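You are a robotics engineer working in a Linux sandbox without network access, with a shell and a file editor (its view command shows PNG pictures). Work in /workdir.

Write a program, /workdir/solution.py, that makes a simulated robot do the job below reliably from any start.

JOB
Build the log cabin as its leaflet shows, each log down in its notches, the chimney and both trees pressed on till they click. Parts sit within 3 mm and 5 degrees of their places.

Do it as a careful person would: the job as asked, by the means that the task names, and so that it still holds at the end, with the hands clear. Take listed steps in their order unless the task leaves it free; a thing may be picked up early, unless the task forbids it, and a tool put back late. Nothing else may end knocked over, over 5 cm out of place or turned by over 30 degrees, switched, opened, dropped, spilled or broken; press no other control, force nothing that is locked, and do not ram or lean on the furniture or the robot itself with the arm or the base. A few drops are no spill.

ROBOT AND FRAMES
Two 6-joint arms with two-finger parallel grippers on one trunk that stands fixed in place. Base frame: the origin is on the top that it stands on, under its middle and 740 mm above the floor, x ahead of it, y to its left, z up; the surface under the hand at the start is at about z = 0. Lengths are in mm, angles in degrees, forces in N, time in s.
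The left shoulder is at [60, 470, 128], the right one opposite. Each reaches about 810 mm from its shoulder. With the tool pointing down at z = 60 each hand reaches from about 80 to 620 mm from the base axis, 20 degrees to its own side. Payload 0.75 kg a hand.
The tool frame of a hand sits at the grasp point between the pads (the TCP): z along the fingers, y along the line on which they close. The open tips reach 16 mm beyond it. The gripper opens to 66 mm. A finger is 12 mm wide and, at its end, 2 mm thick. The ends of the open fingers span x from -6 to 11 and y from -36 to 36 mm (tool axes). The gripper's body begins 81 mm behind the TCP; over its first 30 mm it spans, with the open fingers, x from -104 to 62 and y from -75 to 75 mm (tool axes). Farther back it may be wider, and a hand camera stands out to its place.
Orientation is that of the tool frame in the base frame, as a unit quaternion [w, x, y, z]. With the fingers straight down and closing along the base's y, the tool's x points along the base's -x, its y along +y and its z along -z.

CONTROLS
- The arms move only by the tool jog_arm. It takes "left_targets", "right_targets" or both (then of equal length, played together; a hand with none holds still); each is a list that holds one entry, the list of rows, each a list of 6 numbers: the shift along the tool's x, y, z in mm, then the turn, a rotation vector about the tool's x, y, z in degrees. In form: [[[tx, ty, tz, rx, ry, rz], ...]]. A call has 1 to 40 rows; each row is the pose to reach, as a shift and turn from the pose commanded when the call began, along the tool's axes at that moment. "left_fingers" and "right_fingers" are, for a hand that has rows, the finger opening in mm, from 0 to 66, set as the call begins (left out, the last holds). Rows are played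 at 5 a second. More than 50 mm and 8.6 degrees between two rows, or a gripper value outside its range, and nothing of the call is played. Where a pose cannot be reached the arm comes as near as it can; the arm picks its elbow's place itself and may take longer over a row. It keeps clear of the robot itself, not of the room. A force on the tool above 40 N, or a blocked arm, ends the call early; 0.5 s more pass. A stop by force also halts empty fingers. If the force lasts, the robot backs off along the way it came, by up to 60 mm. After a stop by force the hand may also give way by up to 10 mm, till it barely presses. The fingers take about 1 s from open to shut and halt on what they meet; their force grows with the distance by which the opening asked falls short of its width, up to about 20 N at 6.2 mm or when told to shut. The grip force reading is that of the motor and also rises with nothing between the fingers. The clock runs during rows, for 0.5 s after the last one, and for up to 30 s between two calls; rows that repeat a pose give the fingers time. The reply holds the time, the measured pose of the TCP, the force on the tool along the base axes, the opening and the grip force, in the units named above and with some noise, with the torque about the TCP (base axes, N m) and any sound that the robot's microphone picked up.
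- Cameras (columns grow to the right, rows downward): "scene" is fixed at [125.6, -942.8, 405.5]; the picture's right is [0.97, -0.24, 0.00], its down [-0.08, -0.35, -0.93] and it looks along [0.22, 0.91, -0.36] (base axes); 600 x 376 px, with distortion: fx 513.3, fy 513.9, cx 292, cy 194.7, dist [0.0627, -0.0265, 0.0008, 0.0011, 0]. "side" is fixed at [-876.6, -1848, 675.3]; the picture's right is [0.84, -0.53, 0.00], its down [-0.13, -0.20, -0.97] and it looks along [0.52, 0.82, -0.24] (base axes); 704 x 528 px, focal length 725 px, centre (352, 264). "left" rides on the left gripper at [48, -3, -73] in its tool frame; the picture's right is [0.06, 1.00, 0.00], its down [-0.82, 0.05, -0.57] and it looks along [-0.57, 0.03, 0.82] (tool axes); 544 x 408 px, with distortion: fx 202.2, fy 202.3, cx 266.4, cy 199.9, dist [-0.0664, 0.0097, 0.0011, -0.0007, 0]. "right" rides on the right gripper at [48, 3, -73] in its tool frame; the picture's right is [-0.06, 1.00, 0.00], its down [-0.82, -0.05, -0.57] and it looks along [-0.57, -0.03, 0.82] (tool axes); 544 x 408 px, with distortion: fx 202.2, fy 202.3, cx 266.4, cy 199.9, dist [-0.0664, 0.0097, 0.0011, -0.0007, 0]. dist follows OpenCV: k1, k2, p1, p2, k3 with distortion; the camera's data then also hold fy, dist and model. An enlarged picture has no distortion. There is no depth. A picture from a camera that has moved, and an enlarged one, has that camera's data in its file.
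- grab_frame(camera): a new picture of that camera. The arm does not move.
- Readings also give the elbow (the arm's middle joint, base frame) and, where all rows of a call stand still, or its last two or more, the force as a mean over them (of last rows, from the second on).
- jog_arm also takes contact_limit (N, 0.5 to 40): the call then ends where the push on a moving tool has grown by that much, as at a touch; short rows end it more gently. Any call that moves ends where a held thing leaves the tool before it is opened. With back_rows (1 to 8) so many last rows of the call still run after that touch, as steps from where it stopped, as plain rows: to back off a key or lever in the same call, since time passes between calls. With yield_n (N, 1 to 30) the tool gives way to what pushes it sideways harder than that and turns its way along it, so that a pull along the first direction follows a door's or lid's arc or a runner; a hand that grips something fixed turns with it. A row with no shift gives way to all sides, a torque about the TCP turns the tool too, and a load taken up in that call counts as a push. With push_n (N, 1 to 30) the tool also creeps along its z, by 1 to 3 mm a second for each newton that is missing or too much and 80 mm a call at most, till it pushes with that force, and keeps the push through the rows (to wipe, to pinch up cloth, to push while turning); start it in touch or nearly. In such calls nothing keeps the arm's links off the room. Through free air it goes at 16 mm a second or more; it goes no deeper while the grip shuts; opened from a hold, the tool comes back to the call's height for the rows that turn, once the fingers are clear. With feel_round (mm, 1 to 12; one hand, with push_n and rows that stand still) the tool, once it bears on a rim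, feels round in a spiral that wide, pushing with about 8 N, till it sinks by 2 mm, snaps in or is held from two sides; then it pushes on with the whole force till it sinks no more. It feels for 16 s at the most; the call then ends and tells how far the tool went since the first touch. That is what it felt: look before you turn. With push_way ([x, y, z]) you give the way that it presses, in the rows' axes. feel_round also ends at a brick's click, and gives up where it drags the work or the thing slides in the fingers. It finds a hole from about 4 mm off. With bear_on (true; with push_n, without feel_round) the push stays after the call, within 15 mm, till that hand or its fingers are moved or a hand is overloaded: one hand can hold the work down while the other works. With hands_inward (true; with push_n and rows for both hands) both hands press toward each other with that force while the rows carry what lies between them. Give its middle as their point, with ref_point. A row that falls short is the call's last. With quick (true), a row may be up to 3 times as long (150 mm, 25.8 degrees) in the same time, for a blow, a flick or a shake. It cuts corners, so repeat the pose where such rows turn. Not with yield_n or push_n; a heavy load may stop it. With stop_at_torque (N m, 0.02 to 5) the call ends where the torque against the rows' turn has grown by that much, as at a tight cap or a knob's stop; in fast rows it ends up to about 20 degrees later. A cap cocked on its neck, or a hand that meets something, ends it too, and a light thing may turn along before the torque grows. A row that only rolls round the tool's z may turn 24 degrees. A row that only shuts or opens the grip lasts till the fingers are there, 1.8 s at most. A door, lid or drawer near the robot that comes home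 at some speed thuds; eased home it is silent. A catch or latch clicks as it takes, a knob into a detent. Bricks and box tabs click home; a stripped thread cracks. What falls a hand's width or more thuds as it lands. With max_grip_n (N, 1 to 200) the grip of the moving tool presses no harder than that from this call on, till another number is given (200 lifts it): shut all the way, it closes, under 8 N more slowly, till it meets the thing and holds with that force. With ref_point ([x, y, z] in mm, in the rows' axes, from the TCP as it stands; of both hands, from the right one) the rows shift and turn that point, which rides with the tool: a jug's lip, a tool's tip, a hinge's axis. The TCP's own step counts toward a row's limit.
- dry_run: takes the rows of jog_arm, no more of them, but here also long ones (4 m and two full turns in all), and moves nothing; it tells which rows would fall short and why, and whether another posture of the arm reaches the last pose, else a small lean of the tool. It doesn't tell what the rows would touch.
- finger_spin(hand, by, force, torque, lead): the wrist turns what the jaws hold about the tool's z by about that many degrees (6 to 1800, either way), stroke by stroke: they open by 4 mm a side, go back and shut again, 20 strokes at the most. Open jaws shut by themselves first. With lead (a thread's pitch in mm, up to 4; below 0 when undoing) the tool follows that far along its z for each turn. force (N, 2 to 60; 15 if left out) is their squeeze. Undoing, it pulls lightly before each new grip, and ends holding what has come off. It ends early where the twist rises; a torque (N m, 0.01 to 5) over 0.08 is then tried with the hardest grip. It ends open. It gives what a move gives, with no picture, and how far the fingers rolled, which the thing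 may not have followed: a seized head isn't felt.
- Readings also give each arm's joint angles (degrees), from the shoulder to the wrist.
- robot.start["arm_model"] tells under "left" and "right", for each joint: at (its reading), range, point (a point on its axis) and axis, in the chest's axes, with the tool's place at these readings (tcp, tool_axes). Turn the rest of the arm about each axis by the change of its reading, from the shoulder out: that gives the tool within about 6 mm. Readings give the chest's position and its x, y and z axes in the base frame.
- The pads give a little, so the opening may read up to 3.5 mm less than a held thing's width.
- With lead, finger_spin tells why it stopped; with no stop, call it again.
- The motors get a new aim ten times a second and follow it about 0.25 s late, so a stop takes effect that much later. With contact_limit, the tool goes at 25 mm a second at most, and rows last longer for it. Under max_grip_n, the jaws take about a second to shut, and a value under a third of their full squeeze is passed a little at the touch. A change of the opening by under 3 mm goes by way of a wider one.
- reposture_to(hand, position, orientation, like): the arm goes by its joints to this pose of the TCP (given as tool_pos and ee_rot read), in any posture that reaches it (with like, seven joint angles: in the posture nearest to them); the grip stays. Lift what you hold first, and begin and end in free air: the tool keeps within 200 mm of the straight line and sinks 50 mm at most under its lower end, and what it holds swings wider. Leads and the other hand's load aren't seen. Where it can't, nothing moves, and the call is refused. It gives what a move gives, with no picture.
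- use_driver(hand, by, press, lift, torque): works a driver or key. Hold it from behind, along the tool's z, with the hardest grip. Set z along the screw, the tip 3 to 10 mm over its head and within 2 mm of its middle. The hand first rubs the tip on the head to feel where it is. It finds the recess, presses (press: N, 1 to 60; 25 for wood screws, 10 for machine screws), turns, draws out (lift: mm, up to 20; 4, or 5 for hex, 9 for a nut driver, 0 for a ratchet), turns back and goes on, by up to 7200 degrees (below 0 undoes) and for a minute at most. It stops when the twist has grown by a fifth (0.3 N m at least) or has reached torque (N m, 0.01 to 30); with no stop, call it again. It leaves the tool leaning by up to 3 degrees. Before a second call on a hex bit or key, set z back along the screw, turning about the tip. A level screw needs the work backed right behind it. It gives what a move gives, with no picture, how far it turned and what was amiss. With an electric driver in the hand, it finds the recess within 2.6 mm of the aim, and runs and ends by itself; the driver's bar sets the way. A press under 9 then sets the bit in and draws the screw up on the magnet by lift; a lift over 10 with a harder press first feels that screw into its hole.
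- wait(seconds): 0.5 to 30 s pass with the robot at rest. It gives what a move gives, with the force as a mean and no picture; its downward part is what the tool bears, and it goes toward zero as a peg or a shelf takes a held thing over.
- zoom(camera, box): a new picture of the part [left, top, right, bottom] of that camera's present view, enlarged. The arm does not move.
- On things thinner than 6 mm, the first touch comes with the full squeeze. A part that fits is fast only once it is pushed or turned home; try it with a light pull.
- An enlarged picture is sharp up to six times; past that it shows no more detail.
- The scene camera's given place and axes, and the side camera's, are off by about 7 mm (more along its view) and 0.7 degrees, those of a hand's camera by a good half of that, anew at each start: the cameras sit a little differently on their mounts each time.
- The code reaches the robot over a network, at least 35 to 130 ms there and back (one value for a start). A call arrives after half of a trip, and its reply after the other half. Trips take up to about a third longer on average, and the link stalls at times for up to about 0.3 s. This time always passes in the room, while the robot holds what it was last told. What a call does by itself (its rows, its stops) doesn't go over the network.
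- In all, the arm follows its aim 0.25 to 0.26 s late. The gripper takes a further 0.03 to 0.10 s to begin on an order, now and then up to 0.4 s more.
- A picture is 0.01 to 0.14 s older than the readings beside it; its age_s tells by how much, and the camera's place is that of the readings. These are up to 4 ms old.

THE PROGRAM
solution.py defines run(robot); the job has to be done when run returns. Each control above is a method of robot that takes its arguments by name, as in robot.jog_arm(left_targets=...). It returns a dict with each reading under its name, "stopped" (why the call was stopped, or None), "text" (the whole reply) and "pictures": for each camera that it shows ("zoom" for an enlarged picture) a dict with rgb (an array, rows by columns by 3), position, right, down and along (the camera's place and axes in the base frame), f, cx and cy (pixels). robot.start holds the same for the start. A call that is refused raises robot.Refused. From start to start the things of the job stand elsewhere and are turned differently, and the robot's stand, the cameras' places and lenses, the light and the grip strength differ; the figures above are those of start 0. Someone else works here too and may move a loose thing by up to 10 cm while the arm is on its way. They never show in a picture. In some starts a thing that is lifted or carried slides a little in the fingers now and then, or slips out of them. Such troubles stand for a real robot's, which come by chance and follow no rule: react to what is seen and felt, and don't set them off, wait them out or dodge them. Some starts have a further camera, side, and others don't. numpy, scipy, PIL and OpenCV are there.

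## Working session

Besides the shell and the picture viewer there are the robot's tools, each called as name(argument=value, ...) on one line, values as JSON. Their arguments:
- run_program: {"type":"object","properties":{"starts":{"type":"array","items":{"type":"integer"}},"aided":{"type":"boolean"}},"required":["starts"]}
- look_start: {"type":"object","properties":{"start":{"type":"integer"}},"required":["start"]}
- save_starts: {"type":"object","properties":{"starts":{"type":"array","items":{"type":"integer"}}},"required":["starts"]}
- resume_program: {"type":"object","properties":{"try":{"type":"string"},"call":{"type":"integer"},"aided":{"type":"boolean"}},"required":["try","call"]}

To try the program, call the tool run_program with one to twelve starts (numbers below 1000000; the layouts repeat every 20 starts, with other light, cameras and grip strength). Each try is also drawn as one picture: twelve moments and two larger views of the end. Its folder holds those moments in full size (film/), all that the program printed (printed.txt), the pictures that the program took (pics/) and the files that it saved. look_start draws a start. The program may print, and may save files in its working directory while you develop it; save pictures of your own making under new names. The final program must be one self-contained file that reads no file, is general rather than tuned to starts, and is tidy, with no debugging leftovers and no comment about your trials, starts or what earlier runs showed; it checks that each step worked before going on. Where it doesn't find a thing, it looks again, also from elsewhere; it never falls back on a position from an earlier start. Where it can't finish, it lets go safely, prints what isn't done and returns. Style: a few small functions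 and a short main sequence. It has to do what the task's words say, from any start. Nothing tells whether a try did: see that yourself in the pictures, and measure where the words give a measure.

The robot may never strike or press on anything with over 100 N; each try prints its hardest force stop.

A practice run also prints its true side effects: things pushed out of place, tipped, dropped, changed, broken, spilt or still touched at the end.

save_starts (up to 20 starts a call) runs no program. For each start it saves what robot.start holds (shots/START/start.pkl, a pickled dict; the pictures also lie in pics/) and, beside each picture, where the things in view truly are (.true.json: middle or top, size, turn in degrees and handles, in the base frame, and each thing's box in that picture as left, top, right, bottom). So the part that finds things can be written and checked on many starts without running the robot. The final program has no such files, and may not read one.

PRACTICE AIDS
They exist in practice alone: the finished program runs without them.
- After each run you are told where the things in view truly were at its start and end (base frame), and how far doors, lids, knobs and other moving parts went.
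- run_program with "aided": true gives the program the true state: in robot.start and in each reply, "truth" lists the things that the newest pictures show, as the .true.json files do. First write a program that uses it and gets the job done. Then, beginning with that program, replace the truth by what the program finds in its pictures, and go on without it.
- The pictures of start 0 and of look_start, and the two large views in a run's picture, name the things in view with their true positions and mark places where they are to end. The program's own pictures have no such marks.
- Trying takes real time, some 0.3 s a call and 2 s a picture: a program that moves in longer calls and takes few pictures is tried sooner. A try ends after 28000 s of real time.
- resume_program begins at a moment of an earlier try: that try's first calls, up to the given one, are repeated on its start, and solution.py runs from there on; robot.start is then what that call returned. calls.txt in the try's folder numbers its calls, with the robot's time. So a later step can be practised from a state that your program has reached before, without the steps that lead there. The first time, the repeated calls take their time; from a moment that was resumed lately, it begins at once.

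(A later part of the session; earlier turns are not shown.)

View /tmp/m/end115.png

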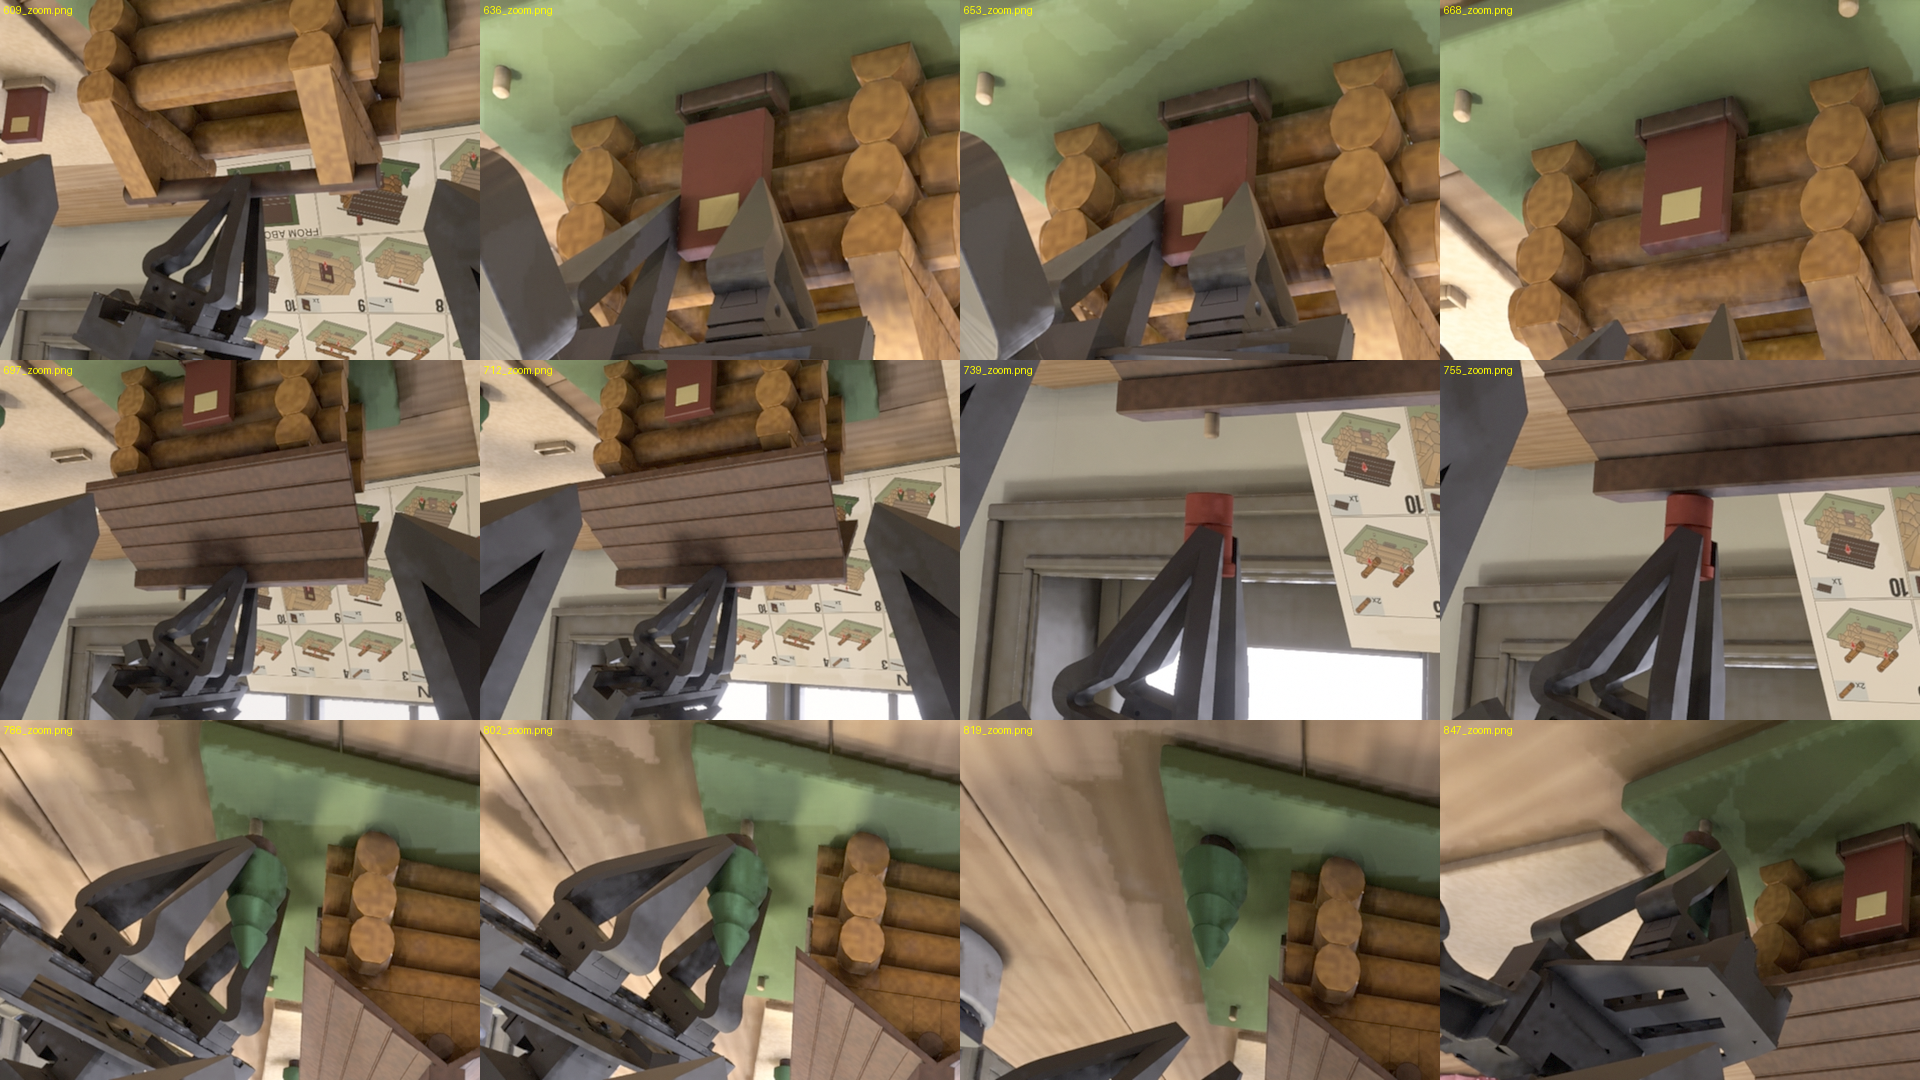

